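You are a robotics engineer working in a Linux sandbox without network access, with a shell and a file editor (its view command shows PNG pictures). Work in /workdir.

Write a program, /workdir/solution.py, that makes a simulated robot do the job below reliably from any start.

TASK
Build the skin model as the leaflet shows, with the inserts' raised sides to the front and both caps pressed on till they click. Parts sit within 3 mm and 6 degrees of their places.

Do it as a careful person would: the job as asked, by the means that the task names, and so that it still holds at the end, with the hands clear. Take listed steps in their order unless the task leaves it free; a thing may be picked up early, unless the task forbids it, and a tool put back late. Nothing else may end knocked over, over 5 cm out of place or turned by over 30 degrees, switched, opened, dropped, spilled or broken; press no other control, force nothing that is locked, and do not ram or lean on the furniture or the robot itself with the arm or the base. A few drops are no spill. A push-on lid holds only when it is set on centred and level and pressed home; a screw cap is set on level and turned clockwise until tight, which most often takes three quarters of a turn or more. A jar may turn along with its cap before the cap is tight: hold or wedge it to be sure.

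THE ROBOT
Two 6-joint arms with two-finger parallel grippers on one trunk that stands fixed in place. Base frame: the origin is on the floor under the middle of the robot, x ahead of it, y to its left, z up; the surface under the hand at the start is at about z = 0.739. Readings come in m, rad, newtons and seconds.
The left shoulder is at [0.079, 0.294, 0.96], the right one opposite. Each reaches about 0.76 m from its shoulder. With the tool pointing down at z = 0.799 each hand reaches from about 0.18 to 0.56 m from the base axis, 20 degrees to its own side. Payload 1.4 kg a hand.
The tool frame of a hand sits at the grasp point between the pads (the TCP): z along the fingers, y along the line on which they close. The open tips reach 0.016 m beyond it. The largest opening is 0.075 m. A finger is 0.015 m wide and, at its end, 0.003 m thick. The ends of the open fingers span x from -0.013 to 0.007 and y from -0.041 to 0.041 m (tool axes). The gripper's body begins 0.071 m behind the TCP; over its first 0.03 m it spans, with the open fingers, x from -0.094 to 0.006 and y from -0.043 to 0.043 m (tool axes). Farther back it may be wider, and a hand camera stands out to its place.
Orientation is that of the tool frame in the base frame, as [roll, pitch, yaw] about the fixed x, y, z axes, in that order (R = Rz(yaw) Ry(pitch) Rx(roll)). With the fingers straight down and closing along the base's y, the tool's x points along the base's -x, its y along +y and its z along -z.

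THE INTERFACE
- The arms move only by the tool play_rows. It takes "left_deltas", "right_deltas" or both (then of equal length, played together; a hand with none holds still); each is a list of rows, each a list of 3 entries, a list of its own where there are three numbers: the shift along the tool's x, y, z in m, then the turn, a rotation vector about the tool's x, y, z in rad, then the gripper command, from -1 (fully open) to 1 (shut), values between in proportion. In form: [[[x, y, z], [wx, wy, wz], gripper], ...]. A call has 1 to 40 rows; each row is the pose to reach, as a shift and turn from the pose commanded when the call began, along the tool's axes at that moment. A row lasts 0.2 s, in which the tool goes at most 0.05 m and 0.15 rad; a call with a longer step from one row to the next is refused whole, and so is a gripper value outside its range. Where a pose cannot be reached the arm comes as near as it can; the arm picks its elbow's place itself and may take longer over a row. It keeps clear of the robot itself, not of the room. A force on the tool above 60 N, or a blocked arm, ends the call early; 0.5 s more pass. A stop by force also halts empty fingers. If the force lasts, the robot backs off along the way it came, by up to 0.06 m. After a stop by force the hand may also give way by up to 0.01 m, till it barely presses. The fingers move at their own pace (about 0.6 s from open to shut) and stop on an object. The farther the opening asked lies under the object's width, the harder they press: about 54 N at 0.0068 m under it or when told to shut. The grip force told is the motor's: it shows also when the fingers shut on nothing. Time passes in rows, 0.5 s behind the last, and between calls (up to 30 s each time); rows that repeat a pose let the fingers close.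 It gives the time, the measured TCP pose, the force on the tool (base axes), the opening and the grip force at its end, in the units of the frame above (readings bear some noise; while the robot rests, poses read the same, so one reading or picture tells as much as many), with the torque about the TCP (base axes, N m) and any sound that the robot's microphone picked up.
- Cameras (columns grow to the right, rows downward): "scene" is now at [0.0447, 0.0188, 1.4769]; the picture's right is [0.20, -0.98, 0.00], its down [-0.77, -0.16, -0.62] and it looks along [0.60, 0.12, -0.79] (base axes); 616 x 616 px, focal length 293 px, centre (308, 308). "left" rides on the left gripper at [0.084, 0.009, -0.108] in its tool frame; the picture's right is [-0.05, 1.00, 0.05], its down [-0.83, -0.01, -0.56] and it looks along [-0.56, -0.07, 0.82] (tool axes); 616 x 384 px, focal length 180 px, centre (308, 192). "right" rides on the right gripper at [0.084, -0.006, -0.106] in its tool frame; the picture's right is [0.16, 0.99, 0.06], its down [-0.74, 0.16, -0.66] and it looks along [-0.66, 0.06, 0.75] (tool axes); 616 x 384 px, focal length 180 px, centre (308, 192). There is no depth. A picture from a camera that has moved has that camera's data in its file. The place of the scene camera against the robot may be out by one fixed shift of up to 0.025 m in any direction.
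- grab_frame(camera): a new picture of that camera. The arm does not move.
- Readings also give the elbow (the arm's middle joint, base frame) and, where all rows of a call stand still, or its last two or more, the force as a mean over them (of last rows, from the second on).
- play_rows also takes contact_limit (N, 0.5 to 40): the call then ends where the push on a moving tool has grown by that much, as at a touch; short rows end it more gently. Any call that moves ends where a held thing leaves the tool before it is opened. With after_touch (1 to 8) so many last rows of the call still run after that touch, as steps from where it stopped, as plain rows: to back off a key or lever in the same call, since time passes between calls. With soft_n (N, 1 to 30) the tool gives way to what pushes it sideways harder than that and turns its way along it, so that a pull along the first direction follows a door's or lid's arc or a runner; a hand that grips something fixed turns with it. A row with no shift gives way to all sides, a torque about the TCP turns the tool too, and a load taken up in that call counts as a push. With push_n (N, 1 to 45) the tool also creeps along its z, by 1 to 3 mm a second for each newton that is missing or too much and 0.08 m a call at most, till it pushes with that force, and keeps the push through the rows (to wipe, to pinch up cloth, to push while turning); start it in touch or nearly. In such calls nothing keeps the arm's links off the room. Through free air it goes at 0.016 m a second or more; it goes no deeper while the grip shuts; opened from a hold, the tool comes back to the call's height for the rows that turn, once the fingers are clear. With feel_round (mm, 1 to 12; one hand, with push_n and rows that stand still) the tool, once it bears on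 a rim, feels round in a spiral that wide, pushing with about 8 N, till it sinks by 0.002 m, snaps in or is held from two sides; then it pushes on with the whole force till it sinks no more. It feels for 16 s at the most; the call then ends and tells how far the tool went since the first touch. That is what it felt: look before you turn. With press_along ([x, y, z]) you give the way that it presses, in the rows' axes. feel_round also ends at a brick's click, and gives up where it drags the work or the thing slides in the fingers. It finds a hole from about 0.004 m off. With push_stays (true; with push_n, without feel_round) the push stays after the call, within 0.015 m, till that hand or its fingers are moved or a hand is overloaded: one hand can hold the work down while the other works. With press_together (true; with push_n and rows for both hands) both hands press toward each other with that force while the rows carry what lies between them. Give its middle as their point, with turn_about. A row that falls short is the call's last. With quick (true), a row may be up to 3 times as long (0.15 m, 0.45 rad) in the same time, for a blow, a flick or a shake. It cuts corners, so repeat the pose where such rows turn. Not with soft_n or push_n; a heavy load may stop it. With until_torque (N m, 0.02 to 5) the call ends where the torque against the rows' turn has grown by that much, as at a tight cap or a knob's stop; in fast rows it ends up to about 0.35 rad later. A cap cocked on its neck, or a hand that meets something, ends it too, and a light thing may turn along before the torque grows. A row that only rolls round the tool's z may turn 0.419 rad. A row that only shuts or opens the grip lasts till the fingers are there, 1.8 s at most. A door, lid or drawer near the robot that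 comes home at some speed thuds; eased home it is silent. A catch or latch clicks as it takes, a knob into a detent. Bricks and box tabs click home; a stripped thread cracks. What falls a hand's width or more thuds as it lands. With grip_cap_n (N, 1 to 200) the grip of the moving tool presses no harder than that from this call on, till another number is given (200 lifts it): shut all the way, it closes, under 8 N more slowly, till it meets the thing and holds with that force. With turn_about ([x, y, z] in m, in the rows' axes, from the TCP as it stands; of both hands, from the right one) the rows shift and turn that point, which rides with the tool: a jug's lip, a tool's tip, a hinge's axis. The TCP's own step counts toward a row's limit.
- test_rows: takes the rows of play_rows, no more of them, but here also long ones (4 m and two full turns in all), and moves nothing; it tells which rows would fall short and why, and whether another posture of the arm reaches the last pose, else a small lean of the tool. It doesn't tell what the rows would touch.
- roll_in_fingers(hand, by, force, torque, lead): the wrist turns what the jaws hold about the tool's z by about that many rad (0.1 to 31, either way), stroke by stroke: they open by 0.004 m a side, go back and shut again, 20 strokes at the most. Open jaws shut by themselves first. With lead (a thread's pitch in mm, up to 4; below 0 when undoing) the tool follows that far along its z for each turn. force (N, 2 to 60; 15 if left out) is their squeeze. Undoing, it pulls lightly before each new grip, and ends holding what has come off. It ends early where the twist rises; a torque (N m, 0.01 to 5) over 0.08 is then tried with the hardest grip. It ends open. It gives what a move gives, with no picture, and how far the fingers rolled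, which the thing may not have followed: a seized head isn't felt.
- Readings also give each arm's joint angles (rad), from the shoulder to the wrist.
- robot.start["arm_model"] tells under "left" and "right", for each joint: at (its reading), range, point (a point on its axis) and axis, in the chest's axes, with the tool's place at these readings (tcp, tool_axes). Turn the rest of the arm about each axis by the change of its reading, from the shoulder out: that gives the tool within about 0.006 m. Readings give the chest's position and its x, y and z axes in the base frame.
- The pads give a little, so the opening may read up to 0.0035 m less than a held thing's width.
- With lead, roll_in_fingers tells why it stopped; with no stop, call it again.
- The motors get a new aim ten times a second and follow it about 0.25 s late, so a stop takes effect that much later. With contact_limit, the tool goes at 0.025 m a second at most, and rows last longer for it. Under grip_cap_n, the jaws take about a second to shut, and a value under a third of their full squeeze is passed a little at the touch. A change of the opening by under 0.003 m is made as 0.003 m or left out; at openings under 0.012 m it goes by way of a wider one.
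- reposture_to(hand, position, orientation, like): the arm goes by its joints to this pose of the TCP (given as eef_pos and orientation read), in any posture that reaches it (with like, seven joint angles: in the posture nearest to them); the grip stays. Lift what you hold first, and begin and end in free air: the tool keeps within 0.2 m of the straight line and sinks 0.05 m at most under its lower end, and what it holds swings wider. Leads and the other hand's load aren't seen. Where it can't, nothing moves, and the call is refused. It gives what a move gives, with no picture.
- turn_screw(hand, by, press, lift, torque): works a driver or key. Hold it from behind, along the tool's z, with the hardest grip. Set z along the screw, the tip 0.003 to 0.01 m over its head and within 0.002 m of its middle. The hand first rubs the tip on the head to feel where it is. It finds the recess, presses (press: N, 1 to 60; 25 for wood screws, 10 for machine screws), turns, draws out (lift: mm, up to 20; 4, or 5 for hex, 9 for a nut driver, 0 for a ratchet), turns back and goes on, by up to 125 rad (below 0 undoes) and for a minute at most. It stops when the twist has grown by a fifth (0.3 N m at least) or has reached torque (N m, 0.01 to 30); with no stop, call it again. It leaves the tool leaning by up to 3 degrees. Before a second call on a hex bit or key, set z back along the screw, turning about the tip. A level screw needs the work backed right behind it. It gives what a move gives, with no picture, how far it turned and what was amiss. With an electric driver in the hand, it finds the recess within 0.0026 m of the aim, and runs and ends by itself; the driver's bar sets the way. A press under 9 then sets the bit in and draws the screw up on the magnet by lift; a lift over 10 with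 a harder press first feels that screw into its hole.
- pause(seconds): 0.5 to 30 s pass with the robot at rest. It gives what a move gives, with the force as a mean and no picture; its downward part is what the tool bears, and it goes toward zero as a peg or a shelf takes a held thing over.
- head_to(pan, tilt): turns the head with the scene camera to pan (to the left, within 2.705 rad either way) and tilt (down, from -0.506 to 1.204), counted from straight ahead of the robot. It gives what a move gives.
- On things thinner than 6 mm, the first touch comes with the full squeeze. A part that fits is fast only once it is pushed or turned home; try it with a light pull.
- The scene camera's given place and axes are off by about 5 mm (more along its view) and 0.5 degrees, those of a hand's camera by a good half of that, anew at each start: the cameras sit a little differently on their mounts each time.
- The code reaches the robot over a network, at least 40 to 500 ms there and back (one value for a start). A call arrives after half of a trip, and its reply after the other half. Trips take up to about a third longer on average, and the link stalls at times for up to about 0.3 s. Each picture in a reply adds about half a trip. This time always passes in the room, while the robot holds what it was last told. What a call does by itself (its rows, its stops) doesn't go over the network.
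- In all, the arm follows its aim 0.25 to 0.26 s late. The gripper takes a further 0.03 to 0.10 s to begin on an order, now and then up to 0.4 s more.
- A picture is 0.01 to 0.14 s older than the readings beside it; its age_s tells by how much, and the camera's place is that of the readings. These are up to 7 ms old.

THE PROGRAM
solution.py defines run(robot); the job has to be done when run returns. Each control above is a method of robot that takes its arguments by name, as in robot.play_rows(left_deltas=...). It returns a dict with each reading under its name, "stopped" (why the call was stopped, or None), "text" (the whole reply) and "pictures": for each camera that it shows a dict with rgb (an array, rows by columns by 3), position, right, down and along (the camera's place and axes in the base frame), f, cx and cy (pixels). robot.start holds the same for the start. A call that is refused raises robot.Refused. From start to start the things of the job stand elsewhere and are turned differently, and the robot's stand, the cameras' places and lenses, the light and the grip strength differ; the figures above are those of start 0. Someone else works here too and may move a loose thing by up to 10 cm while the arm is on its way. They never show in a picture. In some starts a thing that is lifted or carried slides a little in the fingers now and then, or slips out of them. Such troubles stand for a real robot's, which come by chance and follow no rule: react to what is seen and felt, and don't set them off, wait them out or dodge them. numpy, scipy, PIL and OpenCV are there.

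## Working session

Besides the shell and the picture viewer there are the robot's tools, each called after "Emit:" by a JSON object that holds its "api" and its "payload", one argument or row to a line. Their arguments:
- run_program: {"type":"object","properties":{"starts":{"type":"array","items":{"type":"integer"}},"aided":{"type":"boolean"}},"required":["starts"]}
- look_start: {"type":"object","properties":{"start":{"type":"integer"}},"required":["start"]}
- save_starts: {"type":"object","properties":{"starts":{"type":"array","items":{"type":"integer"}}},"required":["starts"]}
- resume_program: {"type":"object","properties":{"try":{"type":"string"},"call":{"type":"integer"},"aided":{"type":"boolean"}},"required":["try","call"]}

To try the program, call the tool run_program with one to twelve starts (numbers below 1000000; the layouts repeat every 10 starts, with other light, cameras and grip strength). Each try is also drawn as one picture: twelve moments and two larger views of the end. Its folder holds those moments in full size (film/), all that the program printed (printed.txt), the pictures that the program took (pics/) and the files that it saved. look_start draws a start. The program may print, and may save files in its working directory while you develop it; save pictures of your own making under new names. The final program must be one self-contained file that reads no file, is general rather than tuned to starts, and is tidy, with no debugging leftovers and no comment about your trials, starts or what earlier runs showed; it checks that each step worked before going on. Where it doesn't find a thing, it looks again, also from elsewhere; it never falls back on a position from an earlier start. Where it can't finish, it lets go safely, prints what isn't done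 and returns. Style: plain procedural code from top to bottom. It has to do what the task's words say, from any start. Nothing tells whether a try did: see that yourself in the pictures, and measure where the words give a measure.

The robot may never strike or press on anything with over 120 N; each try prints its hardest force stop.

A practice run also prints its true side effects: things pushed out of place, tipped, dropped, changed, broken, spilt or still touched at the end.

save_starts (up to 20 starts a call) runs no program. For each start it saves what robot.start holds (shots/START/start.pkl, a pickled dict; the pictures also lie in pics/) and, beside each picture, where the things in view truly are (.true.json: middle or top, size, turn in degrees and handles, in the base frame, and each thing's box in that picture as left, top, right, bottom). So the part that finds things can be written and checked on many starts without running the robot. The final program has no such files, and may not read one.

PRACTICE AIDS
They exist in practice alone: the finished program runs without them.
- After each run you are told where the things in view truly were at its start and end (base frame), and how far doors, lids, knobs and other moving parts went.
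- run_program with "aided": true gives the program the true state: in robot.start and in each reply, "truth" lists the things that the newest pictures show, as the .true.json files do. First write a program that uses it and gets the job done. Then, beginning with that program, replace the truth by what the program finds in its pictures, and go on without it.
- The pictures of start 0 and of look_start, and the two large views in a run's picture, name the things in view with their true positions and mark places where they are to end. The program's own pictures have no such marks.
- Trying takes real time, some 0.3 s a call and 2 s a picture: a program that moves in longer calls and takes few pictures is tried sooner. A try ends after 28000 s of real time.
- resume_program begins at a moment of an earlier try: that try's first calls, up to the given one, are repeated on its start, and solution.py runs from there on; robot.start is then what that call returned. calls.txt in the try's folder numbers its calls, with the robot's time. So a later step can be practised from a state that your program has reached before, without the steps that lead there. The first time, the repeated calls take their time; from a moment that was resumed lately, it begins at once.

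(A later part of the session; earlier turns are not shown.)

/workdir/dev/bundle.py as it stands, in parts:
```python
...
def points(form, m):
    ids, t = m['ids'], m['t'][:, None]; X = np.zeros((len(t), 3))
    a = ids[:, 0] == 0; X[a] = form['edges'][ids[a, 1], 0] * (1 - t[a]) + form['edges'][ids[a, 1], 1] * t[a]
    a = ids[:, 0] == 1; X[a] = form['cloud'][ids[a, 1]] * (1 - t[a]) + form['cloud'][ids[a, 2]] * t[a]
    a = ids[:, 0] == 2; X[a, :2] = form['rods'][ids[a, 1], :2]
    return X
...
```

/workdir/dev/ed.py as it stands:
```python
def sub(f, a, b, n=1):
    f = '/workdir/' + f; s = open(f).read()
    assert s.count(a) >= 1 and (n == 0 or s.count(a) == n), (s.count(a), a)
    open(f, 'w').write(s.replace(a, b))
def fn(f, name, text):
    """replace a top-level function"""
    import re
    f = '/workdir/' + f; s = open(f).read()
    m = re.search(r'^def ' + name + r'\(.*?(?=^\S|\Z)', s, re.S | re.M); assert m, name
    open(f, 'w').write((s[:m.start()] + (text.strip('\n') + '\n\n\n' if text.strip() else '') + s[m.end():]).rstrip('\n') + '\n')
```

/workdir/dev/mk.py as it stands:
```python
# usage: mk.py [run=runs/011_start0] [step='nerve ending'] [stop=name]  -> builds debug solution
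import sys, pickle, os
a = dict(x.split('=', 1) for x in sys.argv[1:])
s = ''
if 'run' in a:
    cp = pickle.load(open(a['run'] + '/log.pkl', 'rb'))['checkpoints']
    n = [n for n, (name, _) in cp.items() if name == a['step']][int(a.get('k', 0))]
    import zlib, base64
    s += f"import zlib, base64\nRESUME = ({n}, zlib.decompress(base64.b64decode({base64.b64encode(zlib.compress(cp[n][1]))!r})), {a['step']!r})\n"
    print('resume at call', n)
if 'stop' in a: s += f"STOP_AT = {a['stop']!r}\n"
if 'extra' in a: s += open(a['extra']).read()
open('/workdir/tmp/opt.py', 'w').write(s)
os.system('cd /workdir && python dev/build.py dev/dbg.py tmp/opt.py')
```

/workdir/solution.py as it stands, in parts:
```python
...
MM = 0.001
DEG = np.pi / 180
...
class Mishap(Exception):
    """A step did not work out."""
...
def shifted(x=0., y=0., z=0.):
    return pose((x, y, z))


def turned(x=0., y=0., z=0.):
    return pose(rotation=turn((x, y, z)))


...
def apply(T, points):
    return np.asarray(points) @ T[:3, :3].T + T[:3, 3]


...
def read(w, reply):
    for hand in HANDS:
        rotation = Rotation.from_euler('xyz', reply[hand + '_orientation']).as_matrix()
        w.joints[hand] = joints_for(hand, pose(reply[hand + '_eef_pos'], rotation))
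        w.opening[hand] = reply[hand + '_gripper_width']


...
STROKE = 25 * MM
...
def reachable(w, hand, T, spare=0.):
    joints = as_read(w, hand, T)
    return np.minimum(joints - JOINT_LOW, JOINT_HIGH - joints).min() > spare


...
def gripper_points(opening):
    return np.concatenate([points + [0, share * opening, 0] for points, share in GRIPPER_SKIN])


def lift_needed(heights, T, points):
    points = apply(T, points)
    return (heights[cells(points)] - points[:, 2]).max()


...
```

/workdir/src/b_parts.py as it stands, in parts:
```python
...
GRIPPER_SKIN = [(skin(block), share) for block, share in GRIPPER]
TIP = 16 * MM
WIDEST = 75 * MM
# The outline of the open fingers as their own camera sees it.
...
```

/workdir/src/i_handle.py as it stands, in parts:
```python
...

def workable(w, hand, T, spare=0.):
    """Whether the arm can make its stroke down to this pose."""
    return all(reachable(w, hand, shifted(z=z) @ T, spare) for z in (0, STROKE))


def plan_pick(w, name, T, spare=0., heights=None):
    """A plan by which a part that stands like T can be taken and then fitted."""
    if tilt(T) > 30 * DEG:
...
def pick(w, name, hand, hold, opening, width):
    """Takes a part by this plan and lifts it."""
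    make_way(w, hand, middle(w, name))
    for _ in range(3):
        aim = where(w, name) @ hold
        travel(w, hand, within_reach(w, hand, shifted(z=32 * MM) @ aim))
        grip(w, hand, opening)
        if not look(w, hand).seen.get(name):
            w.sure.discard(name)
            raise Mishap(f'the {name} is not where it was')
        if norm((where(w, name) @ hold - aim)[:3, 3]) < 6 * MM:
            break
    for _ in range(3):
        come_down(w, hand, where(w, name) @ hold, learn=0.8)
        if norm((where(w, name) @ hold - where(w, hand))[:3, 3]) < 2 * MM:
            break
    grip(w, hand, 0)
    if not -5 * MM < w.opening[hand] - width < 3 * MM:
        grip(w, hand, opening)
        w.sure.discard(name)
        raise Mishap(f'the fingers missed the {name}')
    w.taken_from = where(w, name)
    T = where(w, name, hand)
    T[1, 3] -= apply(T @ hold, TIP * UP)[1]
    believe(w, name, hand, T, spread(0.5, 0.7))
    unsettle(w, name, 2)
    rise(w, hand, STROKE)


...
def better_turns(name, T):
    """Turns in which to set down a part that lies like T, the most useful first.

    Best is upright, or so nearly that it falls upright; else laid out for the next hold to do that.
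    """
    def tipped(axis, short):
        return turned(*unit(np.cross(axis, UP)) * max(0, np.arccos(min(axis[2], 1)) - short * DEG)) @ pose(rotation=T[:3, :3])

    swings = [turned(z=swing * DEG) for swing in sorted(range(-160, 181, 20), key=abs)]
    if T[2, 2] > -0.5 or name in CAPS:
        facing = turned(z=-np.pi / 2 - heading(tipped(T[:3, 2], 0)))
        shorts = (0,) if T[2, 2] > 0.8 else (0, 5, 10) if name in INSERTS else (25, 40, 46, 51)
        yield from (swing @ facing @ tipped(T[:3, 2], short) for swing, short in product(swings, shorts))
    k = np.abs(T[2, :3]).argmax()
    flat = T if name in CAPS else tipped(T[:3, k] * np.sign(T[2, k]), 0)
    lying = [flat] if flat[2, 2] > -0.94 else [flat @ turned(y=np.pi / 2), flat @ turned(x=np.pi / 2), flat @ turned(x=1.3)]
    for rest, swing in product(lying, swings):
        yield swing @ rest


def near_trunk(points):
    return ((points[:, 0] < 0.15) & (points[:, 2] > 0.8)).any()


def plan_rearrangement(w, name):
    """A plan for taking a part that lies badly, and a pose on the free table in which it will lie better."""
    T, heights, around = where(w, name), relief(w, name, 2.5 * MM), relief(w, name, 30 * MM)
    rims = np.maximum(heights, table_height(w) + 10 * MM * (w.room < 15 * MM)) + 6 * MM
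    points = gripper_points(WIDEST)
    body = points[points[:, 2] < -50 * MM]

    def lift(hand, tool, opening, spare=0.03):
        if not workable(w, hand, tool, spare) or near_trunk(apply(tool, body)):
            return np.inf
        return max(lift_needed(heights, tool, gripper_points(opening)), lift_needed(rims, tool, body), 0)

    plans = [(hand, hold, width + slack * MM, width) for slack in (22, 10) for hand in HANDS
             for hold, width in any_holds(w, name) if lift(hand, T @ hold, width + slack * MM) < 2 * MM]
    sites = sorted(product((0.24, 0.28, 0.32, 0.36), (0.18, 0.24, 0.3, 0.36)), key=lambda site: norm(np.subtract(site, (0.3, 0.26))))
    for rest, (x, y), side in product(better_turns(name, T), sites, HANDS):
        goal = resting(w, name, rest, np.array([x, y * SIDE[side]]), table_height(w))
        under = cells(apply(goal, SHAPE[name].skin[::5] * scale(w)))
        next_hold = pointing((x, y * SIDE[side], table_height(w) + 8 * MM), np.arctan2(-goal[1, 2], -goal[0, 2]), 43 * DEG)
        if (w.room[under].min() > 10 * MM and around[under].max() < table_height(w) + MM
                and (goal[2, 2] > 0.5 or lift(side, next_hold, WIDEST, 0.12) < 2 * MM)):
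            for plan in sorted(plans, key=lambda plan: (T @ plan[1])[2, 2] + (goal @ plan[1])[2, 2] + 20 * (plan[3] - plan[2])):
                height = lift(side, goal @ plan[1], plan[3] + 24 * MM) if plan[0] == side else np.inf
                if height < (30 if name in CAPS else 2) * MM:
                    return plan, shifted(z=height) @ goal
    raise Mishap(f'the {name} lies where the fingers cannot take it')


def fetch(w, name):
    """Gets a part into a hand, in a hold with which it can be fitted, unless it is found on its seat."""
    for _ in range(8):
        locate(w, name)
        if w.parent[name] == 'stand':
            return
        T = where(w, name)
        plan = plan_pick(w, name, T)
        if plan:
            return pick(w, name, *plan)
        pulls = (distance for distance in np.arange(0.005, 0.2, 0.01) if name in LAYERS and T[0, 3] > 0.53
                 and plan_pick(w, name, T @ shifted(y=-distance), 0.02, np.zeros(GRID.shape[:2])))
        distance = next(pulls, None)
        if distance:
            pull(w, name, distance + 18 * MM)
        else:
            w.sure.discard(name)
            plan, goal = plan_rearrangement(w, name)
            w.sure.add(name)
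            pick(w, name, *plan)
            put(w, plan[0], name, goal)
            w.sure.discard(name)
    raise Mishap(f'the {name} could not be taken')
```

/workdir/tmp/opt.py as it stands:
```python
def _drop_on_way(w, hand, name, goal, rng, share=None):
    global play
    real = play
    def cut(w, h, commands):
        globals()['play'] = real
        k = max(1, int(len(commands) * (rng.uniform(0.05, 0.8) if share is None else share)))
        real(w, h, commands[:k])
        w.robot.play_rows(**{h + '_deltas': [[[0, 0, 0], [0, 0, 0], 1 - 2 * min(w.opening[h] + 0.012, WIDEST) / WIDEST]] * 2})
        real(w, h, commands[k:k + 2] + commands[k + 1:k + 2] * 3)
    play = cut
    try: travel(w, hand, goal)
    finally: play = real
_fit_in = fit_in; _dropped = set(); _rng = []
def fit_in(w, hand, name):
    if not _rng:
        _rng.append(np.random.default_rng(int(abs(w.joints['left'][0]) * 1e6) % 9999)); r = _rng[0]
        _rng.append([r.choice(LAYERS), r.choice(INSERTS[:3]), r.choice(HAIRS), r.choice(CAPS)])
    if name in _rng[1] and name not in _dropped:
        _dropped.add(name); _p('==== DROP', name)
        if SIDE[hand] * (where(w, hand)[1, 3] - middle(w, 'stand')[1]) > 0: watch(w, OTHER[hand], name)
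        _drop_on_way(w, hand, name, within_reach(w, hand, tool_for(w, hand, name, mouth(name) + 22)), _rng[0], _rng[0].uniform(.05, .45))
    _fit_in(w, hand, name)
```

```bash
cd /workdir && cat > tmp/e1.py <<'E'
from ed import *
sub('src/b_parts.py', "TIP = 16 * MM\n", "BODY = np.concatenate([points for points, share in GRIPPER_SKIN if not share])\nTIP = 16 * MM\n")
fn('src/i_handle.py', 'workable', '''def workable(w, hand, T, spare=0.):
    """Whether the arm can make its stroke down to this pose, clear of the beam that carries the arms."""
    if not all(reachable(w, hand, shifted(z=height) @ T, spare) for height in (0, STROKE)):
        return False
    x, _, z = apply(T, BODY).T
    return not ((x < 0.135) & (z > 0.8) & (z < 0.91)).any()
''')
sub('src/i_handle.py', '''def near_trunk(points):
    return ((points[:, 0] < 0.15) & (points[:, 2] > 0.8)).any()


''', '')
sub('src/i_handle.py', '''    points = gripper_points(WIDEST)
    body = points[points[:, 2] < -50 * MM]
''', '')
sub('src/i_handle.py', "if not workable(w, hand, tool, spare) or near_trunk(apply(tool, body)):", "if not workable(w, hand, tool, spare):")
sub('src/i_handle.py', "lift_needed(rims, tool, body)", "lift_needed(rims, tool, BODY)")
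sub('src/i_handle.py', '''    lying = [flat] if flat[2, 2] > -0.94 else [flat @ turned(y=np.pi / 2), flat @ turned(x=np.pi / 2), flat @ turned(x=1.3)]
    for rest, swing in product(lying, swings):
        yield swing @ rest
''', '''    rolls = [(0, 90), (0, -90), (90, 0), (-90, 0), (75, 0), (-75, 0)] if flat[2, 2] < -0.94 else []
    for (x, y), swing in product(rolls + [(0, 0)], swings):
        yield swing @ flat @ turned(x * DEG, y * DEG)
''')
sub('src/i_handle.py', '''            w.sure.discard(name)
            plan, goal = plan_rearrangement(w, name)
            w.sure.add(name)
            pick(w, name, *plan)
''', '''            plan, goal = plan_rearrangement(w, name)
            pick(w, name, *plan)
''')
sub('src/i_handle.py', '''    raise Mishap(f'the {name} lies where the fingers cannot take it')''', '''    w.sure.discard(name)
    raise Mishap(f'the {name} lies where the fingers cannot take it')''')
E
./py tmp/e1.py && ./py dev/mk.py && ./py -c "import ast;ast.parse(open('solution.py').read())" && grep -c "drop" solution.py; cat tmp/opt.py
```

```text
0
```

Emit:
{"api": "run_program", "payload": {
  "starts": [30,31,32,33,34,35,36,37,38,39],
  "aided": true
}}

```text
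start 30: the program ran to its end; ended at 756 s after 361 calls; force stops 0; side effects: none; picture: runs/021_start30/film.png
truly, at the start (base frame, m): skin model stand middle [0.517, 0.113, 0.803], turned -83.0 degrees; muscle layer middle [0.471, 0.369, 0.752], turned -90.0 degrees; fat layer middle [0.555, 0.368, 0.757], turned -92.0 degrees; dermis layer middle [0.64, 0.367, 0.763], turned -90.0 degrees; epidermis layer middle [0.625, -0.178, 0.75], turned -91.0 degrees; hair follicle insert middle [0.54, -0.104, 0.782], turned -86.0 degrees; oil gland insert middle [0.461, -0.254, 0.761], turned -93.0 degrees; sweat gland insert middle [0.461, -0.154, 0.761], turned -93.0 degrees; hair follicle insert middle [0.541, -0.253, 0.782], turned -91.0 degrees; nerve ending insert middle [0.461, -0.205, 0.761], turned -92.0 degrees; mole cap middle [0.54, -0.154, 0.751], turned -90.0 degrees; pimple cap middle [0.541, -0.204, 0.751], turned -90.0 degrees; blue plug middle [0.42, -0.415, 0.745], turned 82.0 degrees; blue plug middle [0.421, -0.389, 0.745], turned 83.0 degrees; yellow plug middle [0.445, -0.432, 0.745], turned -71.0 degrees; yellow plug middle [0.447, -0.373, 0.745], turned 84.0 degrees
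truly, at the end (base frame, m): skin model stand middle [0.332, 0.018, 0.803], turned -90.0 degrees; muscle layer middle [0.332, 0.017, 0.767], turned -90.0 degrees; fat layer middle [0.332, 0.018, 0.79], turned -90.0 degrees; dermis layer middle [0.332, 0.018, 0.825], turned -90.0 degrees; epidermis layer middle [0.331, 0.018, 0.852], turned -90.0 degrees; hair follicle insert middle [0.317, -0.011, 0.848], turned -90.0 degrees; oil gland insert middle [0.316, 0.047, 0.827], turned -89.0 degrees; sweat gland insert middle [0.317, 0.019, 0.827], turned -89.0 degrees; hair follicle insert middle [0.316, 0.076, 0.848], turned -89.0 degrees; nerve ending insert middle [0.317, -0.04, 0.827], turned -90.0 degrees; mole cap middle [0.343, 0.061, 0.867], turned -54.0 degrees; pimple cap middle [0.344, -0.026, 0.867], turned -58.0 degrees; blue plug middle [0.42, -0.415, 0.745], turned 82.0 degrees; blue plug middle [0.421, -0.389, 0.745], turned 83.0 degrees; yellow plug middle [0.445, -0.432, 0.745], turned -71.0 degrees; red plug middle [0.469, -0.448, 0.745], turned -79.0 degrees
cpu 31 looks 122 ['361 ## The skin model is built.']

start 31: the program ran to its end; ended at 1556 s after 649 calls; force stops 0; side effects: none; picture: runs/021_start31/film.png
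truly, at the start (base frame, m): skin model stand middle [0.557, 0.004, 0.81], turned -101.0 degrees; muscle layer middle [0.49, 0.319, 0.759], turned -86.0 degrees; fat layer middle [0.573, 0.323, 0.765], turned -88.0 degrees; dermis layer middle [0.656, 0.327, 0.771], turned -87.0 degrees; epidermis layer middle [0.633, -0.25, 0.757], turned -92.0 degrees; hair follicle insert middle [0.55, -0.17, 0.79], turned -87.0 degrees; oil gland insert middle [0.471, -0.329, 0.769], turned -94.0 degrees; sweat gland insert middle [0.472, -0.222, 0.769], turned -93.0 degrees; hair follicle insert middle [0.549, -0.329, 0.79], turned -91.0 degrees; nerve ending insert middle [0.471, -0.276, 0.769], turned -92.0 degrees; mole cap middle [0.55, -0.223, 0.758], turned -90.0 degrees; pimple cap middle [0.549, -0.276, 0.758], turned -90.0 degrees; blue plug middle [0.428, -0.503, 0.753], turned 82.0 degrees; blue plug middle [0.429, -0.477, 0.753], turned 84.0 degrees; yellow plug middle [0.453, -0.519, 0.753], turned -71.0 degrees; yellow plug middle [0.454, -0.461, 0.753], turned 84.0 degrees
truly, at the end (base frame, m): skin model stand middle [0.351, 0.02, 0.81], turned -91.0 degrees; muscle layer middle [0.351, 0.02, 0.774], turned -91.0 degrees; fat layer middle [0.351, 0.02, 0.797], turned -91.0 degrees; dermis layer middle [0.35, 0.02, 0.831], turned -91.0 degrees; epidermis layer middle [0.351, 0.02, 0.858], turned -90.0 degrees; hair follicle insert middle [0.336, 0.077, 0.854], turned -91.0 degrees; oil gland insert middle [0.335, 0.048, 0.833], turned -91.0 degrees; sweat gland insert middle [0.336, 0.02, 0.833], turned -91.0 degrees; hair follicle insert middle [0.334, -0.008, 0.854], turned -91.0 degrees; nerve ending insert middle [0.334, -0.037, 0.833], turned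 -91.0 degrees; mole cap middle [0.362, 0.062, 0.872], turned -53.0 degrees; pimple cap middle [0.361, -0.023, 0.872], turned -48.0 degrees; blue plug middle [0.428, -0.503, 0.753], turned 82.0 degrees; blue plug middle [0.429, -0.477, 0.753], turned 84.0 degrees; yellow plug middle [0.453, -0.519, 0.753], turned -71.0 degrees; yellow plug middle [0.454, -0.461, 0.753], turned 84.0 degrees
truly, parts that move: ring light dimmer dial turns from 0 (shut) to 180 (open) degrees: 180 at the start, 180 to 180 on the way, 180 at the end
cpu 50 looks 217 ['204 nerve ending does not go in.', '282 sweat gland does not go in.', '331 sweat gland does not go in.', '456 right hair does not go in.', '505 right hair does not go in.', '649 ## The skin model is built.']

start 32: the program ran to its end; ended at 1173 s after 505 calls; force stops 0; side effects: none; picture: runs/021_start32/film.png
truly, at the start (base frame, m): skin model stand middle [0.472, 0.072, 0.798], turned -103.0 degrees; muscle layer middle [0.465, 0.352, 0.748], turned -82.0 degrees; fat layer middle [0.548, 0.362, 0.753], turned -84.0 degrees; dermis layer middle [0.63, 0.372, 0.759], turned -83.0 degrees; epidermis layer middle [0.592, -0.225, 0.746], turned -97.0 degrees; hair follicle insert middle [0.516, -0.142, 0.778], turned -92.0 degrees; oil gland insert middle [0.423, -0.282, 0.757], turned -99.0 degrees; sweat gland insert middle [0.433, -0.183, 0.757], turned -99.0 degrees; hair follicle insert middle [0.501, -0.29, 0.778], turned -97.0 degrees; nerve ending insert middle [0.428, -0.233, 0.757], turned -98.0 degrees; mole cap middle [0.511, -0.191, 0.747], turned -96.0 degrees; pimple cap middle [0.506, -0.241, 0.747], turned -96.0 degrees; blue plug middle [0.392, -0.446, 0.742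], turned 82.0 degrees; blue plug middle [0.393, -0.42, 0.742], turned 83.0 degrees; yellow plug middle [0.416, -0.464, 0.742], turned -73.0 degrees; yellow plug middle [0.42, -0.406, 0.742], turned 84.0 degrees
truly, at the end (base frame, m): skin model stand middle [0.353, 0.052, 0.798], turned -90.0 degrees; muscle layer middle [0.353, 0.052, 0.763], turned -90.0 degrees; fat layer middle [0.353, 0.053, 0.785], turned -90.0 degrees; dermis layer middle [0.352, 0.053, 0.82], turned -91.0 degrees; epidermis layer middle [0.352, 0.052, 0.846], turned -90.0 degrees; hair follicle insert middle [0.337, 0.025, 0.842], turned -91.0 degrees; oil gland insert middle [0.337, 0.082, 0.821], turned -90.0 degrees; sweat gland insert middle [0.337, 0.053, 0.821], turned -92.0 degrees; hair follicle insert middle [0.338, 0.11, 0.842], turned -92.0 degrees; nerve ending insert middle [0.337, -0.004, 0.821], turned -91.0 degrees; mole cap middle [0.364, 0.095, 0.861], turned -54.0 degrees; pimple cap middle [0.364, 0.01, 0.861], turned -55.0 degrees; blue plug middle [0.392, -0.446, 0.742], turned 82.0 degrees; blue plug middle [0.393, -0.42, 0.742], turned 83.0 degrees; yellow plug middle [0.416, -0.464, 0.742], turned -73.0 degrees; red plug middle [0.44, -0.481, 0.742], turned -87.0 degrees
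cpu 42 looks 174 ['505 ## The skin model is built.']

start 33: the program did not end by itself; ended at 779 s after 355 calls; force stops 0; side effects: skin pimple is still touched; picture: runs/021_start33/film.png
truly, at the start (base frame, m): skin model stand middle [0.486, 0.006, 0.805], turned -101.0 degrees; muscle layer middle [0.5, 0.316, 0.753], turned -81.0 degrees; fat layer middle [0.582, 0.328, 0.759], turned -83.0 degrees; dermis layer middle [0.663, 0.34, 0.765], turned -81.0 degrees; epidermis layer middle [0.617, -0.264, 0.751], turned -94.0 degrees; hair follicle insert middle [0.537, -0.187, 0.784], turned -89.0 degrees; oil gland insert middle [0.455, -0.334, 0.762], turned -95.0 degrees; sweat gland insert middle [0.458, -0.233, 0.762], turned -95.0 degrees; hair follicle insert middle [0.532, -0.336, 0.784], turned -93.0 degrees; nerve ending insert middle [0.456, -0.284, 0.762], turned -94.0 degrees; mole cap middle [0.536, -0.236, 0.752], turned -92.0 degrees; pimple cap middle [0.534, -0.287, 0.752], turned -92.0 degrees; blue plug middle [0.405, -0.489, 0.747], turned 80.0 degrees; blue plug middle [0.406, -0.463, 0.747], turned 81.0 degrees; yellow plug middle [0.429, -0.507, 0.747], turned -72.0 degrees; yellow plug middle [0.432, -0.449, 0.747], turned 82.0 degrees
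truly, at the end (base frame, m): skin model stand middle [0.331, 0.014, 0.805], turned -90.0 degrees; muscle layer middle [0.332, 0.014, 0.769], turned -90.0 degrees; fat layer middle [0.332, 0.014, 0.792], turned -90.0 degrees; dermis layer middle [0.331, 0.014, 0.828], turned -90.0 degrees; epidermis layer middle [0.331, 0.014, 0.855], turned -90.0 degrees; hair follicle insert middle [0.315, 0.073, 0.851], turned -90.0 degrees; oil gland insert middle [0.315, 0.044, 0.829], turned -89.0 degrees; sweat gland insert middle [0.315, 0.015, 0.829], turned -90.0 degrees; hair follicle insert middle [0.315, -0.016, 0.851], turned -90.0 degrees; nerve ending insert middle [0.315, -0.045, 0.829], turned -90.0 degrees; mole cap middle [0.343, 0.058, 0.87], turned -50.0 degrees; pimple cap middle [0.343, -0.03, 0.884], turned -50.0 degrees; layer tray middle [0.582, 0.328, 0.746], turned -82.0 degrees; insert tray middle [0.535, -0.261, 0.746], turned -92.0 degrees

start 34: the program did not end by itself; ended at 520 s after 259 calls; force stops 0; side effects: skin epidermis is still touched; picture: runs/021_start34/film.png
truly, at the start (base frame, m): skin model stand middle [0.414, 0.107, 0.811], turned -65.0 degrees; muscle layer middle [0.388, 0.42, 0.759], turned -93.0 degrees; fat layer middle [0.471, 0.414, 0.765], turned -95.0 degrees; dermis layer middle [0.554, 0.408, 0.771], turned -93.0 degrees; epidermis layer middle [0.604, -0.149, 0.757], turned -78.0 degrees; hair follicle insert middle [0.506, -0.093, 0.79], turned -73.0 degrees; oil gland insert middle [0.465, -0.26, 0.769], turned -80.0 degrees; sweat gland insert middle [0.441, -0.161, 0.769], turned -80.0 degrees; hair follicle insert middle [0.541, -0.242, 0.79], turned -78.0 degrees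; nerve ending insert middle [0.453, -0.211, 0.769], turned -79.0 degrees; mole cap middle [0.517, -0.143, 0.758], turned -77.0 degrees; pimple cap middle [0.529, -0.193, 0.758], turned -77.0 degrees; blue plug middle [0.446, -0.425, 0.753], turned 88.0 degrees; blue plug middle [0.443, -0.399, 0.753], turned 57.0 degrees; yellow plug middle [0.473, -0.438, 0.753], turned -55.0 degrees; yellow plug middle [0.466, -0.38, 0.753], turned 90.0 degrees
truly, at the end (base frame, m): skin model stand middle [0.328, 0.062, 0.811], turned -90.0 degrees; muscle layer middle [0.329, 0.062, 0.775], turned -90.0 degrees; fat layer middle [0.329, 0.062, 0.798], turned -90.0 degrees; dermis layer middle [0.328, 0.063, 0.833], turned -91.0 degrees; epidermis layer middle [0.329, 0.061, 0.918], turned -91.0 degrees; hair follicle insert middle [0.314, 0.121, 0.856], turned -91.0 degrees; oil gland insert middle [0.313, 0.092, 0.835], turned -91.0 degrees; sweat gland insert middle [0.313, 0.062, 0.835], turned -90.0 degrees; hair follicle insert middle [0.313, 0.034, 0.856], turned -91.0 degrees; nerve ending insert middle [0.311, 0.005, 0.835], turned -91.0 degrees; layer tray middle [0.471, 0.414, 0.752], turned -94.0 degrees; insert tray middle [0.523, -0.168, 0.752], turned -77.0 degrees

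start 35: the program ran to its end; ended at 1018 s after 417 calls; force stops 0; side effects: none; picture: runs/021_start35/film.png
truly, at the start (base frame, m): skin model stand middle [0.482, 0.072, 0.813], turned -114.0 degrees; muscle layer middle [0.494, 0.387, 0.761], turned -99.0 degrees; fat layer middle [0.572, 0.372, 0.767], turned -101.0 degrees; dermis layer middle [0.651, 0.358, 0.773], turned -100.0 degrees; epidermis layer middle [0.581, -0.212, 0.759], turned -100.0 degrees; hair follicle insert middle [0.514, -0.122, 0.793], turned -95.0 degrees; oil gland insert middle [0.415, -0.266, 0.771], turned -102.0 degrees; sweat gland insert middle [0.432, -0.162, 0.771], turned -102.0 degrees; hair follicle insert middle [0.49, -0.278, 0.793], turned -100.0 degrees; nerve ending insert middle [0.423, -0.215, 0.771], turned -101.0 degrees; mole cap middle [0.506, -0.174, 0.76], turned -99.0 degrees; pimple cap middle [0.498, -0.226, 0.76], turned -99.0 degrees; blue plug middle [0.365, -0.426, 0.755], turned 77.0 degrees; blue plug middle [0.369, -0.4, 0.755], turned 79.0 degrees; yellow plug middle [0.389, -0.445, 0.755], turned -73.0 degrees; red plug middle [0.412, -0.464, 0.755], turned -88.0 degrees
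truly, at the end (base frame, m): skin model stand middle [0.323, 0.031, 0.813], turned -89.0 degrees; muscle layer middle [0.235, 0.036, 0.757], turned -88.0 degrees; fat layer middle [0.572, 0.373, 0.767], turned -101.0 degrees; dermis layer middle [0.65, 0.358, 0.773], turned -100.0 degrees; epidermis layer middle [0.581, -0.212, 0.759], turned -100.0 degrees; hair follicle insert middle [0.514, -0.122, 0.793], turned -95.0 degrees; oil gland insert middle [0.415, -0.266, 0.771], turned -102.0 degrees; sweat gland insert middle [0.432, -0.162, 0.771], turned -102.0 degrees; hair follicle insert middle [0.49, -0.278, 0.793], turned -100.0 degrees; nerve ending insert middle [0.423, -0.215, 0.771], turned -101.0 degrees; mole cap middle [0.506, -0.174, 0.76], turned -99.0 degrees; pimple cap middle [0.498, -0.226, 0.76], turned -99.0 degrees; blue plug middle [0.365, -0.426, 0.755], turned 77.0 degrees; yellow plug middle [0.389, -0.445, 0.755], turned -73.0 degrees; blue plug middle [0.369, -0.4, 0.755], turned 79.0 degrees; red plug middle [0.412, -0.464, 0.755], turned -88.0 degrees
cpu 38 looks 140 ['398 muscle slipped out of the fingers.', '406 muscle lies where the fingers cannot', '408 muscle lies where the fingers cannot', '410 muscle lies where the fingers cannot', '412 muscle lies where the fingers cannot', '414 muscle lies where the fingers cannot', '416 muscle lies where the fingers cannot', '417 ## Not fitted: muscle, fat, dermis, ']

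start 36: the program ran to its end; ended at 849 s after 379 calls; force stops 0; side effects: none; picture: runs/021_start36/film.png
truly, at the start (base frame, m): skin model stand middle [0.468, 0.135, 0.803], turned -82.0 degrees; muscle layer middle [0.424, 0.409, 0.754], turned -80.0 degrees; fat layer middle [0.506, 0.423, 0.759], turned -82.0 degrees; dermis layer middle [0.587, 0.436, 0.765], turned -80.0 degrees; epidermis layer middle [0.619, -0.151, 0.752], turned -88.0 degrees; hair follicle insert middle [0.531, -0.077, 0.783], turned -83.0 degrees; oil gland insert middle [0.464, -0.24, 0.763], turned -90.0 degrees; sweat gland insert middle [0.458, -0.134, 0.763], turned -89.0 degrees; hair follicle insert middle [0.542, -0.235, 0.783], turned -87.0 degrees; nerve ending insert middle [0.461, -0.188, 0.763], turned -88.0 degrees; mole cap middle [0.535, -0.129, 0.753], turned -86.0 degrees; pimple cap middle [0.538, -0.183, 0.753], turned -86.0 degrees; blue plug middle [0.457, -0.401, 0.748], turned 89.0 degrees; blue plug middle [0.455, -0.375, 0.748], turned 91.0 degrees; yellow plug middle [0.483, -0.415, 0.748], turned -65.0 degrees; yellow plug middle [0.478, -0.357, 0.748], turned 92.0 degrees
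truly, at the end (base frame, m): skin model stand middle [0.321, 0.03, 0.803], turned -92.0 degrees; muscle layer middle [0.321, 0.029, 0.768], turned -92.0 degrees; fat layer middle [0.321, 0.03, 0.791], turned -92.0 degrees; dermis layer middle [0.321, 0.03, 0.824], turned -92.0 degrees; epidermis layer middle [0.32, 0.03, 0.85], turned -92.0 degrees; hair follicle insert middle [0.306, 0.003, 0.846], turned -93.0 degrees; oil gland insert middle [0.307, 0.058, 0.826], turned -91.0 degrees; sweat gland insert middle [0.306, 0.03, 0.826], turned -92.0 degrees; hair follicle insert middle [0.307, 0.086, 0.846], turned -91.0 degrees; nerve ending insert middle [0.305, -0.025, 0.826], turned -91.0 degrees; mole cap middle [0.333, 0.071, 0.865], turned -53.0 degrees; pimple cap middle [0.33, -0.012, 0.865], turned -56.0 degrees; blue plug middle [0.457, -0.401, 0.748], turned 89.0 degrees; blue plug middle [0.455, -0.375, 0.748], turned 91.0 degrees; yellow plug middle [0.483, -0.415, 0.748], turned -65.0 degrees; layer tray middle [0.506, 0.423, 0.747], turned -81.0 degrees
cpu 34 looks 124 ['379 ## The skin model is built.']

start 37: the program ran to its end; ended at 1152 s after 471 calls; force stops 0; side effects: none; picture: runs/021_start37/film.png
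truly, at the start (base frame, m): skin model stand middle [0.478, 0.12, 0.799], turned -117.0 degrees; muscle layer middle [0.437, 0.399, 0.747], turned -93.0 degrees; fat layer middle [0.518, 0.393, 0.753], turned -95.0 degrees; dermis layer middle [0.599, 0.388, 0.759], turned -93.0 degrees; epidermis layer middle [0.577, -0.178, 0.745], turned -93.0 degrees; hair follicle insert middle [0.498, -0.1, 0.778], turned -88.0 degrees; oil gland insert middle [0.417, -0.249, 0.757], turned -95.0 degrees; sweat gland insert middle [0.42, -0.148, 0.757], turned -95.0 degrees; hair follicle insert middle [0.494, -0.251, 0.778], turned -93.0 degrees; nerve ending insert middle [0.419, -0.199, 0.757], turned -94.0 degrees; mole cap middle [0.497, -0.15, 0.746], turned -92.0 degrees; pimple cap middle [0.495, -0.201, 0.746], turned -92.0 degrees; blue plug middle [0.375, -0.406, 0.741], turned -77.0 degrees; blue plug middle [0.376, -0.38, 0.741], turned -82.0 degrees; yellow plug middle [0.4, -0.423, 0.741], turned -69.0 degrees; yellow plug middle [0.402, -0.365, 0.741], turned 66.0 degrees
truly, at the end (base frame, m): skin model stand middle [0.349, 0.082, 0.799], turned -90.0 degrees; muscle layer middle [0.348, 0.082, 0.763], turned -90.0 degrees; fat layer middle [0.349, 0.083, 0.786], turned -90.0 degrees; dermis layer middle [0.348, 0.082, 0.821], turned -90.0 degrees; epidermis layer middle [0.348, 0.083, 0.848], turned -90.0 degrees; hair follicle insert middle [0.333, 0.052, 0.844], turned -90.0 degrees; oil gland insert middle [0.333, 0.111, 0.823], turned -90.0 degrees; sweat gland insert middle [0.333, 0.082, 0.823], turned -89.0 degrees; hair follicle insert middle [0.332, 0.14, 0.844], turned -90.0 degrees; nerve ending insert middle [0.333, 0.024, 0.823],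 turned -90.0 degrees; mole cap middle [0.36, 0.126, 0.863], turned -55.0 degrees; pimple cap middle [0.361, 0.039, 0.863], turned -57.0 degrees; blue plug middle [0.375, -0.406, 0.741], turned -77.0 degrees; yellow plug middle [0.4, -0.423, 0.741], turned -69.0 degrees; blue plug middle [0.376, -0.38, 0.741], turned -82.0 degrees; red plug middle [0.425, -0.44, 0.741], turned -86.0 degrees
cpu 36 looks 153 ['90 dermis has shifted in the fingers.', '192 sweat gland does not go in.', '249 sweat gland does not go in.', '471 ## The skin model is built.']

start 38: the program ran to its end; ended at 1159 s after 521 calls; force stops 0; side effects: none; picture: runs/021_start38/film.png
truly, at the start (base frame, m): skin model stand middle [0.514, 0.04, 0.799], turned -88.0 degrees; muscle layer middle [0.512, 0.312, 0.749], turned -93.0 degrees; fat layer middle [0.593, 0.306, 0.755], turned -95.0 degrees; dermis layer middle [0.675, 0.301, 0.76], turned -93.0 degrees; epidermis layer middle [0.666, -0.272, 0.747], turned -94.0 degrees; hair follicle insert middle [0.588, -0.193, 0.779], turned -89.0 degrees; oil gland insert middle [0.504, -0.338, 0.758], turned -96.0 degrees; sweat gland insert middle [0.509, -0.239, 0.758], turned -96.0 degrees; hair follicle insert middle [0.581, -0.342, 0.779], turned -94.0 degrees; nerve ending insert middle [0.506, -0.289, 0.758], turned -95.0 degrees; mole cap middle [0.586, -0.243, 0.748], turned -93.0 degrees; pimple cap middle [0.583, -0.293, 0.748], turned -93.0 degrees; blue plug middle [0.469, -0.489, 0.743], turned 82.0 degrees; blue plug middle [0.469, -0.515, 0.743], turned 81.0 degrees; yellow plug middle [0.495, -0.473, 0.743], turned 83.0 degrees; yellow plug middle [0.494, -0.532, 0.743], turned -65.0 degrees
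truly, at the end (base frame, m): skin model stand middle [0.339, 0.022, 0.799], turned -90.0 degrees; muscle layer middle [0.34, 0.023, 0.764], turned -90.0 degrees; fat layer middle [0.34, 0.023, 0.786], turned -90.0 degrees; dermis layer middle [0.339, 0.022, 0.82], turned -89.0 degrees; epidermis layer middle [0.34, 0.021, 0.846], turned -90.0 degrees; hair follicle insert middle [0.324, -0.007, 0.842], turned -91.0 degrees; oil gland insert middle [0.323, 0.049, 0.822], turned -89.0 degrees; sweat gland insert middle [0.324, 0.022, 0.822], turned -89.0 degrees; hair follicle insert middle [0.323, 0.078, 0.842], turned -89.0 degrees; nerve ending insert middle [0.324, -0.035, 0.822], turned -89.0 degrees; mole cap middle [0.35, 0.064, 0.861], turned -56.0 degrees; pimple cap middle [0.35, -0.02, 0.861], turned -62.0 degrees; blue plug middle [0.469, -0.515, 0.743], turned 81.0 degrees; blue plug middle [0.469, -0.489, 0.743], turned 82.0 degrees; yellow plug middle [0.494, -0.532, 0.743], turned -65.0 degrees; yellow plug middle [0.495, -0.473, 0.743], turned 83.0 degrees
truly, parts that move: ring light dimmer dial turns from 0 (shut) to 180 (open) degrees: 180 at the start, 180 to 180 on the way, 180 at the end
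cpu 42 looks 182 ['230 sweat gland does not go in.', '299 sweat gland does not go in.', '521 ## The skin model is built.']

start 39: the program did not end by itself; ended at 606 s after 299 calls; force stops 0; side effects: skin epidermis is still touched; picture: runs/021_start39/film.png
truly, at the start (base frame, m): skin model stand middle [0.479, 0.059, 0.793], turned -62.0 degrees; muscle layer middle [0.483, 0.336, 0.743], turned -84.0 degrees; fat layer middle [0.565, 0.343, 0.749], turned -86.0 degrees; dermis layer middle [0.647, 0.35, 0.755], turned -85.0 degrees; epidermis layer middle [0.642, -0.181, 0.742], turned -85.0 degrees; hair follicle insert middle [0.552, -0.113, 0.773], turned -80.0 degrees; oil gland insert middle [0.492, -0.275, 0.752], turned -87.0 degrees; sweat gland insert middle [0.481, -0.173, 0.752], turned -87.0 degrees; hair follicle insert middle [0.569, -0.266, 0.773], turned -85.0 degrees; nerve ending insert middle [0.487, -0.224, 0.752], turned -86.0 degrees; mole cap middle [0.558, -0.164, 0.742], turned -84.0 degrees; pimple cap middle [0.563, -0.216, 0.742], turned -84.0 degrees; blue plug middle [0.478, -0.437, 0.737], turned 86.0 degrees; blue plug middle [0.476, -0.411, 0.737], turned 87.0 degrees; yellow plug middle [0.504, -0.451, 0.737], turned -61.0 degrees; red plug middle [0.53, -0.465, 0.737], turned -69.0 degrees
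truly, at the end (base frame, m): skin model stand middle [0.332, 0.086, 0.793], turned -91.0 degrees; muscle layer middle [0.333, 0.087, 0.758], turned -91.0 degrees; fat layer middle [0.333, 0.087, 0.78], turned -91.0 degrees; dermis layer middle [0.332, 0.087, 0.814], turned -91.0 degrees; epidermis layer middle [0.331, 0.087, 0.868], turned -91.0 degrees; hair follicle insert middle [0.317, 0.059, 0.836], turned -91.0 degrees; oil gland insert middle [0.318, 0.114, 0.816], turned -91.0 degrees; sweat gland insert middle [0.317, 0.088, 0.816], turned -91.0 degrees; hair follicle insert middle [0.318, 0.143, 0.836], turned -91.0 degrees; nerve ending insert middle [0.317, 0.031, 0.816], turned -91.0 degrees; mole cap middle [0.529, -0.168, 0.742], turned -73.0 degrees; layer tray middle [0.564, 0.343, 0.737], turned -85.0 degrees; insert tray middle [0.56, -0.19, 0.737], turned -84.0 degrees
truly, parts that move: ring light dimmer dial turns from 0 (shut) to 180 (open) degrees: 0 at the start, 0 to 0 on the way, 0 at the end
```

```bash
cd /workdir; for s in 33 34 39; do echo == $s; ls -la runs/021_start$s | head -12; cat runs/021_start$s/printed.txt | tail -5; tail -3 runs/021_start$s/calls.txt | cut -c1-200; done; free -m; df -h /workdir /tmp; dmesg 2>/dev/null | tail -5; cat /sys/fs/cgroup/memory.max /sys/fs/cgroup/memory.events /sys/fs/cgroup/memory.peak 2>/dev/null
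```

```text
== 33
total 1476
drwxr-xr-x  4 agent agent    4096 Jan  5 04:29 .
drwxr-xr-x 54 agent agent    4096 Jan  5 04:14 ..
-rw-r--r--  1 agent agent    7788 Jan  1  1970 calls.txt
drwxr-xr-x  2 agent agent    4096 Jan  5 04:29 film
-rw-r--r--  1 agent agent 1395664 Jan  1  1970 film.png
drwxr-xr-x  2 agent agent   12288 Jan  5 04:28 pics
-rw-r--r--  1 agent agent       0 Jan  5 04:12 printed.txt
-rw-r--r--  1 agent agent   81082 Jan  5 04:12 solution.py
353 778.3 s play_rows
354 778.8 s grab_frame
355 779.3 s grab_frame
== 34
total 1480
drwxr-xr-x  4 agent agent    4096 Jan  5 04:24 .
drwxr-xr-x 54 agent agent    4096 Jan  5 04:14 ..
-rw-r--r--  1 agent agent    5641 Jan  1  1970 calls.txt
drwxr-xr-x  2 agent agent    4096 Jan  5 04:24 film
-rw-r--r--  1 agent agent 1399486 Jan  1  1970 film.png
drwxr-xr-x  2 agent agent   12288 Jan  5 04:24 pics
-rw-r--r--  1 agent agent       0 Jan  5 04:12 printed.txt
-rw-r--r--  1 agent agent   81082 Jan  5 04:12 solution.py
257 519.5 s play_rows
258 519.6 s grab_frame
259 520.2 s grab_frame
== 39
total 1516
drwxr-xr-x  4 agent agent    4096 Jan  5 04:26 .
drwxr-xr-x 54 agent agent    4096 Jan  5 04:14 ..
-rw-r--r--  1 agent agent    6546 Jan  1  1970 calls.txt
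drwxr-xr-x  2 agent agent    4096 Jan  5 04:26 film
-rw-r--r--  1 agent agent 1436066 Jan  1  1970 film.png
drwxr-xr-x  2 agent agent   12288 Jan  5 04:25 pics
-rw-r--r--  1 agent agent       0 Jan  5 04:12 printed.txt
-rw-r--r--  1 agent agent   81082 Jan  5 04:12 solution.py
297 601.7 s grab_frame
298 605.6 s play_rows
299 605.7 s grab_frame
               total        used        free      shared  buff/cache   available
Mem:            3983         376        3073          13         767        3607
Swap:              0           0           0
Filesystem      Size  Used Avail Use% Mounted on
/dev/vda        252G  9.2G   72G  12% /
/dev/vda        252G  9.2G   72G  12% /
```

```bash
cd /workdir && ./py dev/ev.py runs/021_start3[0125678] | cut -c1-400; ./py dev/ev.py runs/016* | cut -c1-400
```

```text
021_start30 pecks [1, 2, 1, 1, 1, 1, 1, 1, 1, 1, 1] looks [13, 11, 11, 11, 9, 12, 9, 13, 11, 9, 10]
   21l held stand [-10.5 2.8 4.6] [-4.1 -4.6 -7.1]; 65l held fat [0.4 0.1 4.7] [-0.2 -1.9 0. ]; 93 moved dermis [-56. -1. 0.] 0.0; 267 moved epidermis [-48. 0. 0.] 0.0; 299l held mole [ 0.2 -0.3 0.1] [ 3.2 2.6 -0.5]; 328l held pimpl [ 0.4 -0. 0.3] [0.7 5.9 0.2]; 335l held pimpl [-0.1 -0.5 0.4] [ 3.1 0.1 -0.6]
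021_start31 pecks [1, 1, 1, 13, 25, 1, 25, 1, 1, 1, 1] looks [18, 9, 13, 29, 48, 9, 48, 9, 13, 9, 9]
   42r held stand [-8.6 -5.7 1.6] [ 4.2 -3.8 6.6]; 91r held fat [-1.6 0.1 -1.7] [-0.5 1.1 0.4]; 93l held fat [ 1.6 -0.1 1.8] [ 0.6 -1.1 -0.5]; 108 moved dermis [-50. -3. 0.] 0.0; 115 moved dermis [-19. 0. 0.] 0.0; 154l held nerve [-1. 0.6 0.6] [-3. -0.3 -5.1]; 158l held nerve [-0.2 0.4 0. ] [-2.3 1.4 -4.1]; 208l held nerve [ 1.3 -0.3 -0.6] [2.8 0.7 6.9]; 232l held sweat [-0.1 0.5 0.7] [-2.2 1.7 -2
021_start32 pecks [1, 1, 1, 1, 1, 1, 10, 1, 1, 1, 2] looks [21, 11, 21, 15, 11, 11, 35, 11, 9, 10, 16]
   21l held stand [-3.9 0.7 2. ] [-1.4 -2.9 -2. ]; 121 moved dermis [-17. -2. 0.] 1.0; 128 moved dermis [-9. -2. 0.] 0.0; 135 moved dermis [-6. 0. 0.] 0.0; 145l held dermi [-0.3 -1.7 -3. ] [ 0.7 -0.1 -0.3]; 194l held nerve [-2.6 0. 0.8] [-0. -1.1 -0.1]; 269l held right [0.3 0.6 0.9] [-2.3 -0.3 -3.8]; 273l held right [ 0.1 0.2 -0.6] [-1.4 -0.5 -2.8]; 293l held right [ 0.3 0.4 -0.8] [-1. 3.7 -0.4]; 
021_start35 pecks [63, 0] looks [130, 7]
   21l held stand [-14.2 1.4 6.7] [-4.5 -5.8 -8.8]; 43r held muscl [ 3.1 0.1 -0.3] [-0.1 1.3 -1. ]; 46l held muscl [-3. -0.1 0.2] [ 0.3 -1.2 0.8]; 47r held muscl [2.4 0.1 0.1] [0.1 0.4 0.2]; 50l held muscl [-2.3 -0.1 -0.1] [-0.1 -0.4 -0. ]; 51r held muscl [1.4 0.1 2. ] [-0.2 0. -0.1]; 58l held muscl [-1.4 -0. -2. ] [0. 0.1 0.2]; 59r held muscl [1.3 0.1 2.1] [-0.2 -0.1 0.2]; 62l held muscl [-1.3 -0
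021_start36 pecks [1, 1, 1, 1, 1, 1, 1, 1, 1, 1, 1] looks [15, 11, 13, 9, 9, 9, 9, 9, 13, 14, 10]
   21l held stand [-0. 3.5 25.2] [ -7. -1.9 -13.6]; 70r held fat [-2.9 -0.2 -0.7] [-0.9 0.4 0.9]; 73l held fat [2.9 0.2 0.7] [ 0.9 -0.4 -0.9]; 95 moved dermis [-21. -5. 0.] 0.0; 251 moved epidermis [-64. -3. 0.] 0.0; 251 moved mole [-15. -1. 0.] 0.0; 251 moved pimple [-16. 0. 0.] 1.0; 261r held epide [-3.1 -0. 3.8] [0.1 1. 0.3]
021_start37 pecks [1, 1, 1, 1, 25, 1, 1, 1, 1, 1, 1] looks [13, 9, 11, 11, 48, 9, 9, 9, 9, 12, 10]
   21l held stand [-10.1 0.6 6.1] [-2.8 -6.3 -4.3]; 92l held dermi [-2.7 2.8 -1.1] [ 0.3 0.2 12.3]
021_start38 pecks [1, 1, 1, 4, 25, 1, 1, 1, 1, 1, 1] looks [15, 11, 11, 15, 58, 9, 11, 14, 11, 10, 14]
   9 moved stand [-91. 4. 0.] -2.0; 24l held stand [-5.3 1. 2.3] [-1.2 -3.3 -1.6]; 67 moved fat [-21. 1. 0.] 0.0; 99 moved dermis [-97. 3. 0.] 0.0; 135r held nerve [ 0.4 -0.6 -2.1] [ 0.6 -6.8 0.2]; 136l held nerve [-1.1 -0.8 4.8] [ 2.4 6.2 -0.5]; 139r held nerve [ 2. -0.8 -7.2] [ 1.5 -8. 2.4]; 140l held nerve [-2.1 0.4 6.6] [-1.4 8.3 -1.9]; 176l held sweat [-0.3 0.4 1.3] [-1.8 1.3 -2.5]; 318l held
016_start10 pecks [1, 1, 1, 1, 1, 1, 1, 1, 1, 1, 1] looks [16, 11, 11, 9, 9, 9, 9, 9, 11, 13, 9]
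   21l held stand [-17.4 3.8 8.3] [ -7. -4.7 -12.8]; 98 moved dermis [-59. -1. 0.] -1.0; 251 moved epidermis [-51. 0. 0.] 0.0; 260 moved mole [-4. 0. 0.] 1.0; 260 moved pimple [-4. 0. 0.] 1.0; 284l held mole [ 1.5 -0.3 -1.7] [ 2.8 4.2 -0.4]; 288l held mole [ 0.6 0.1 -1.1] [-0.7 17. 0.7]; 291r held mole [ 0.2 -0.2 -0.3] [ -2.7 -13.6 -6.8]; 321l held pimpl [ 1.1 -0. -0.9] [0.3 8.2 0.7]
016_start11 pecks [1, 1, 1, 1, 1, 1, 1, 1, 1, 1, 1] looks [18, 11, 11, 12, 13, 9, 9, 9, 11, 11, 24]
   45l held stand [-2.2 0.7 0.9] [-1.4 -1.7 -1.4]; 89l held fat [0.7 0.1 4.9] [ 0. -2.3 0.1]; 90r held fat [-3.7 -0.3 -1.3] [-0.9 0.5 0.9]; 93l held fat [3.7 0.4 1.4] [ 0.6 -0.5 -0.9]; 115 moved dermis [-83. -4. 0.] 0.0; 267r held left [ 1.2 -0.1 -3. ] [ 0.3 0.9 -0.1]; 289 moved epidermis [-60. 2. 0.] 0.0; 289 moved mole [-11. 0. 0.] 0.0; 289 moved pimple [-12. 0. 0.] 1.0; 299 moved mole [-5. 0. 0
016_start12 pecks [1, 1, 1, 1, 1, 1, 1, 1, 1, 1, 1] looks [15, 9, 13, 9, 9, 9, 9, 9, 11, 9, 9]
   22 moved stand [-12. 5. 0.] 4.0; 32l held stand [-8. 0.6 4.6] [-1.3 -3.8 -2.3]; 97 moved dermis [-37. -4. 0.] 0.0; 107l held dermi [-0.6 -0.3 -3.4] [-0.1 -0.3 -0. ]; 207r held right [ 3.2 -1.1 -1.5] [ 1. 1.2 -0.7]
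016_start13 pecks [1, 1, 1, 1, 1, 1, 1, 1, 1, 1, 1] looks [16, 11, 11, 13, 9, 9, 13, 13, 15, 10, 9]
   10 moved stand [-82. 51. 0.] -1.0; 23l held stand [-3.9 0.8 2.6] [-1.2 -2.6 -1.3]; 98 moved dermis [-68. -9. 0.] 0.0; 210r held right [ 1.9 -1. -3. ] [ 1.1 -0.4 0.2]; 211l held right [-1.3 0.1 2.6] [0.3 1.4 0.3]; 272 moved epidermis [-47. 0. 0.] 0.0; 282 moved mole [-5. 0. 0.] -1.0; 282 moved pimple [-5. 0. 0.] 0.0; 314l held mole [-0. -0.4 2.3] [3.3 5.6 1.7]; 362l held pimpl [-0.4 -0.4 1. ] [4
016_start14 pecks [1, 1, 1, 1, 2, 1, 1, 1, 0] looks [13, 11, 9, 9, 9, 9, 9, 9, 133]
   21l held stand [-3.3 -0.1 1.3] [ 0.2 -2.8 0.3]; 42r held muscl [ 2.9 0. -1.5] [-0.9 0.2 0.2]; 45l held muscl [-2.8 0.1 1.5] [ 0.2 -0.1 0. ]; 117r held nerve [-1.7 0.1 1.8] [-0.4 -1.7 -0.1]; 231 moved epidermis [-37. 5. 0.] 0.0; 245 moved epidermis [-31. 31. 11.] 8.0
016_start15 pecks [1, 1, 0] looks [13, 11, 31]
   21l held stand [-13.1 1.4 7.6] [-5.1 -4.6 -8.8]; 43r held muscl [ 1.3 0.3 -2.4] [-2.7 0.5 0.9]; 46l held muscl [-1.2 -0.1 2.5] [ 2. -0.4 -0.7]; 91 moved dermis [-28. 5. 0.] -3.0; 98 moved dermis [-17. 3. 0.] -1.0; 105 moved dermis [-14. 3. 0.] -1.0; 145l held dermi [0. 1. 1.8] [-0.1 -2.1 3.7]; 191l held dermi [-0.6 1. 1.7] [-0.4 -3.4 4. ]; 218l held dermi [-1.1 0.1 2.5] [-0.1 -2.5 0. ]
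016_start17 pecks [1, 1, 1, 1, 1, 1, 1, 1, 1, 1] looks [13, 15, 9, 9, 13, 9, 13, 9, 11, 30]
   81r held fat [-1.9 -0. -1.3] [-0.1 0.8 0.4]; 83l held fat [1.9 0.1 1.3] [ 0.1 -0.8 -0.5]; 99l held dermi [-2.3 3. -1.1] [-1.8 0.1 9.9]; 164l held sweat [-1.7 -0. -2.5] [-0.1 -3.1 -0.5]; 288l held mole [ 0.7 -0. -0.5] [-0.4 3.3 -1.1]
016_start9 pecks [1, 1, 1, 1, 1, 1, 1, 1, 1, 1, 1] looks [17, 9, 11, 9, 11, 9, 9, 11, 11, 9, 9]
   20l held stand [-4.8 1. 0.2] [-1.1 -3.1 -1.7]; 94 moved dermis [-47. -4. 0.] 0.0; 257 moved epidermis [-63. -5. 0.] 0.0; 257 moved mole [-16. -2. 0.] 8.0; 257 moved pimple [-16. -1. 0.] 7.0; 267 moved pimple [-4. -1. 0.] 4.0
```

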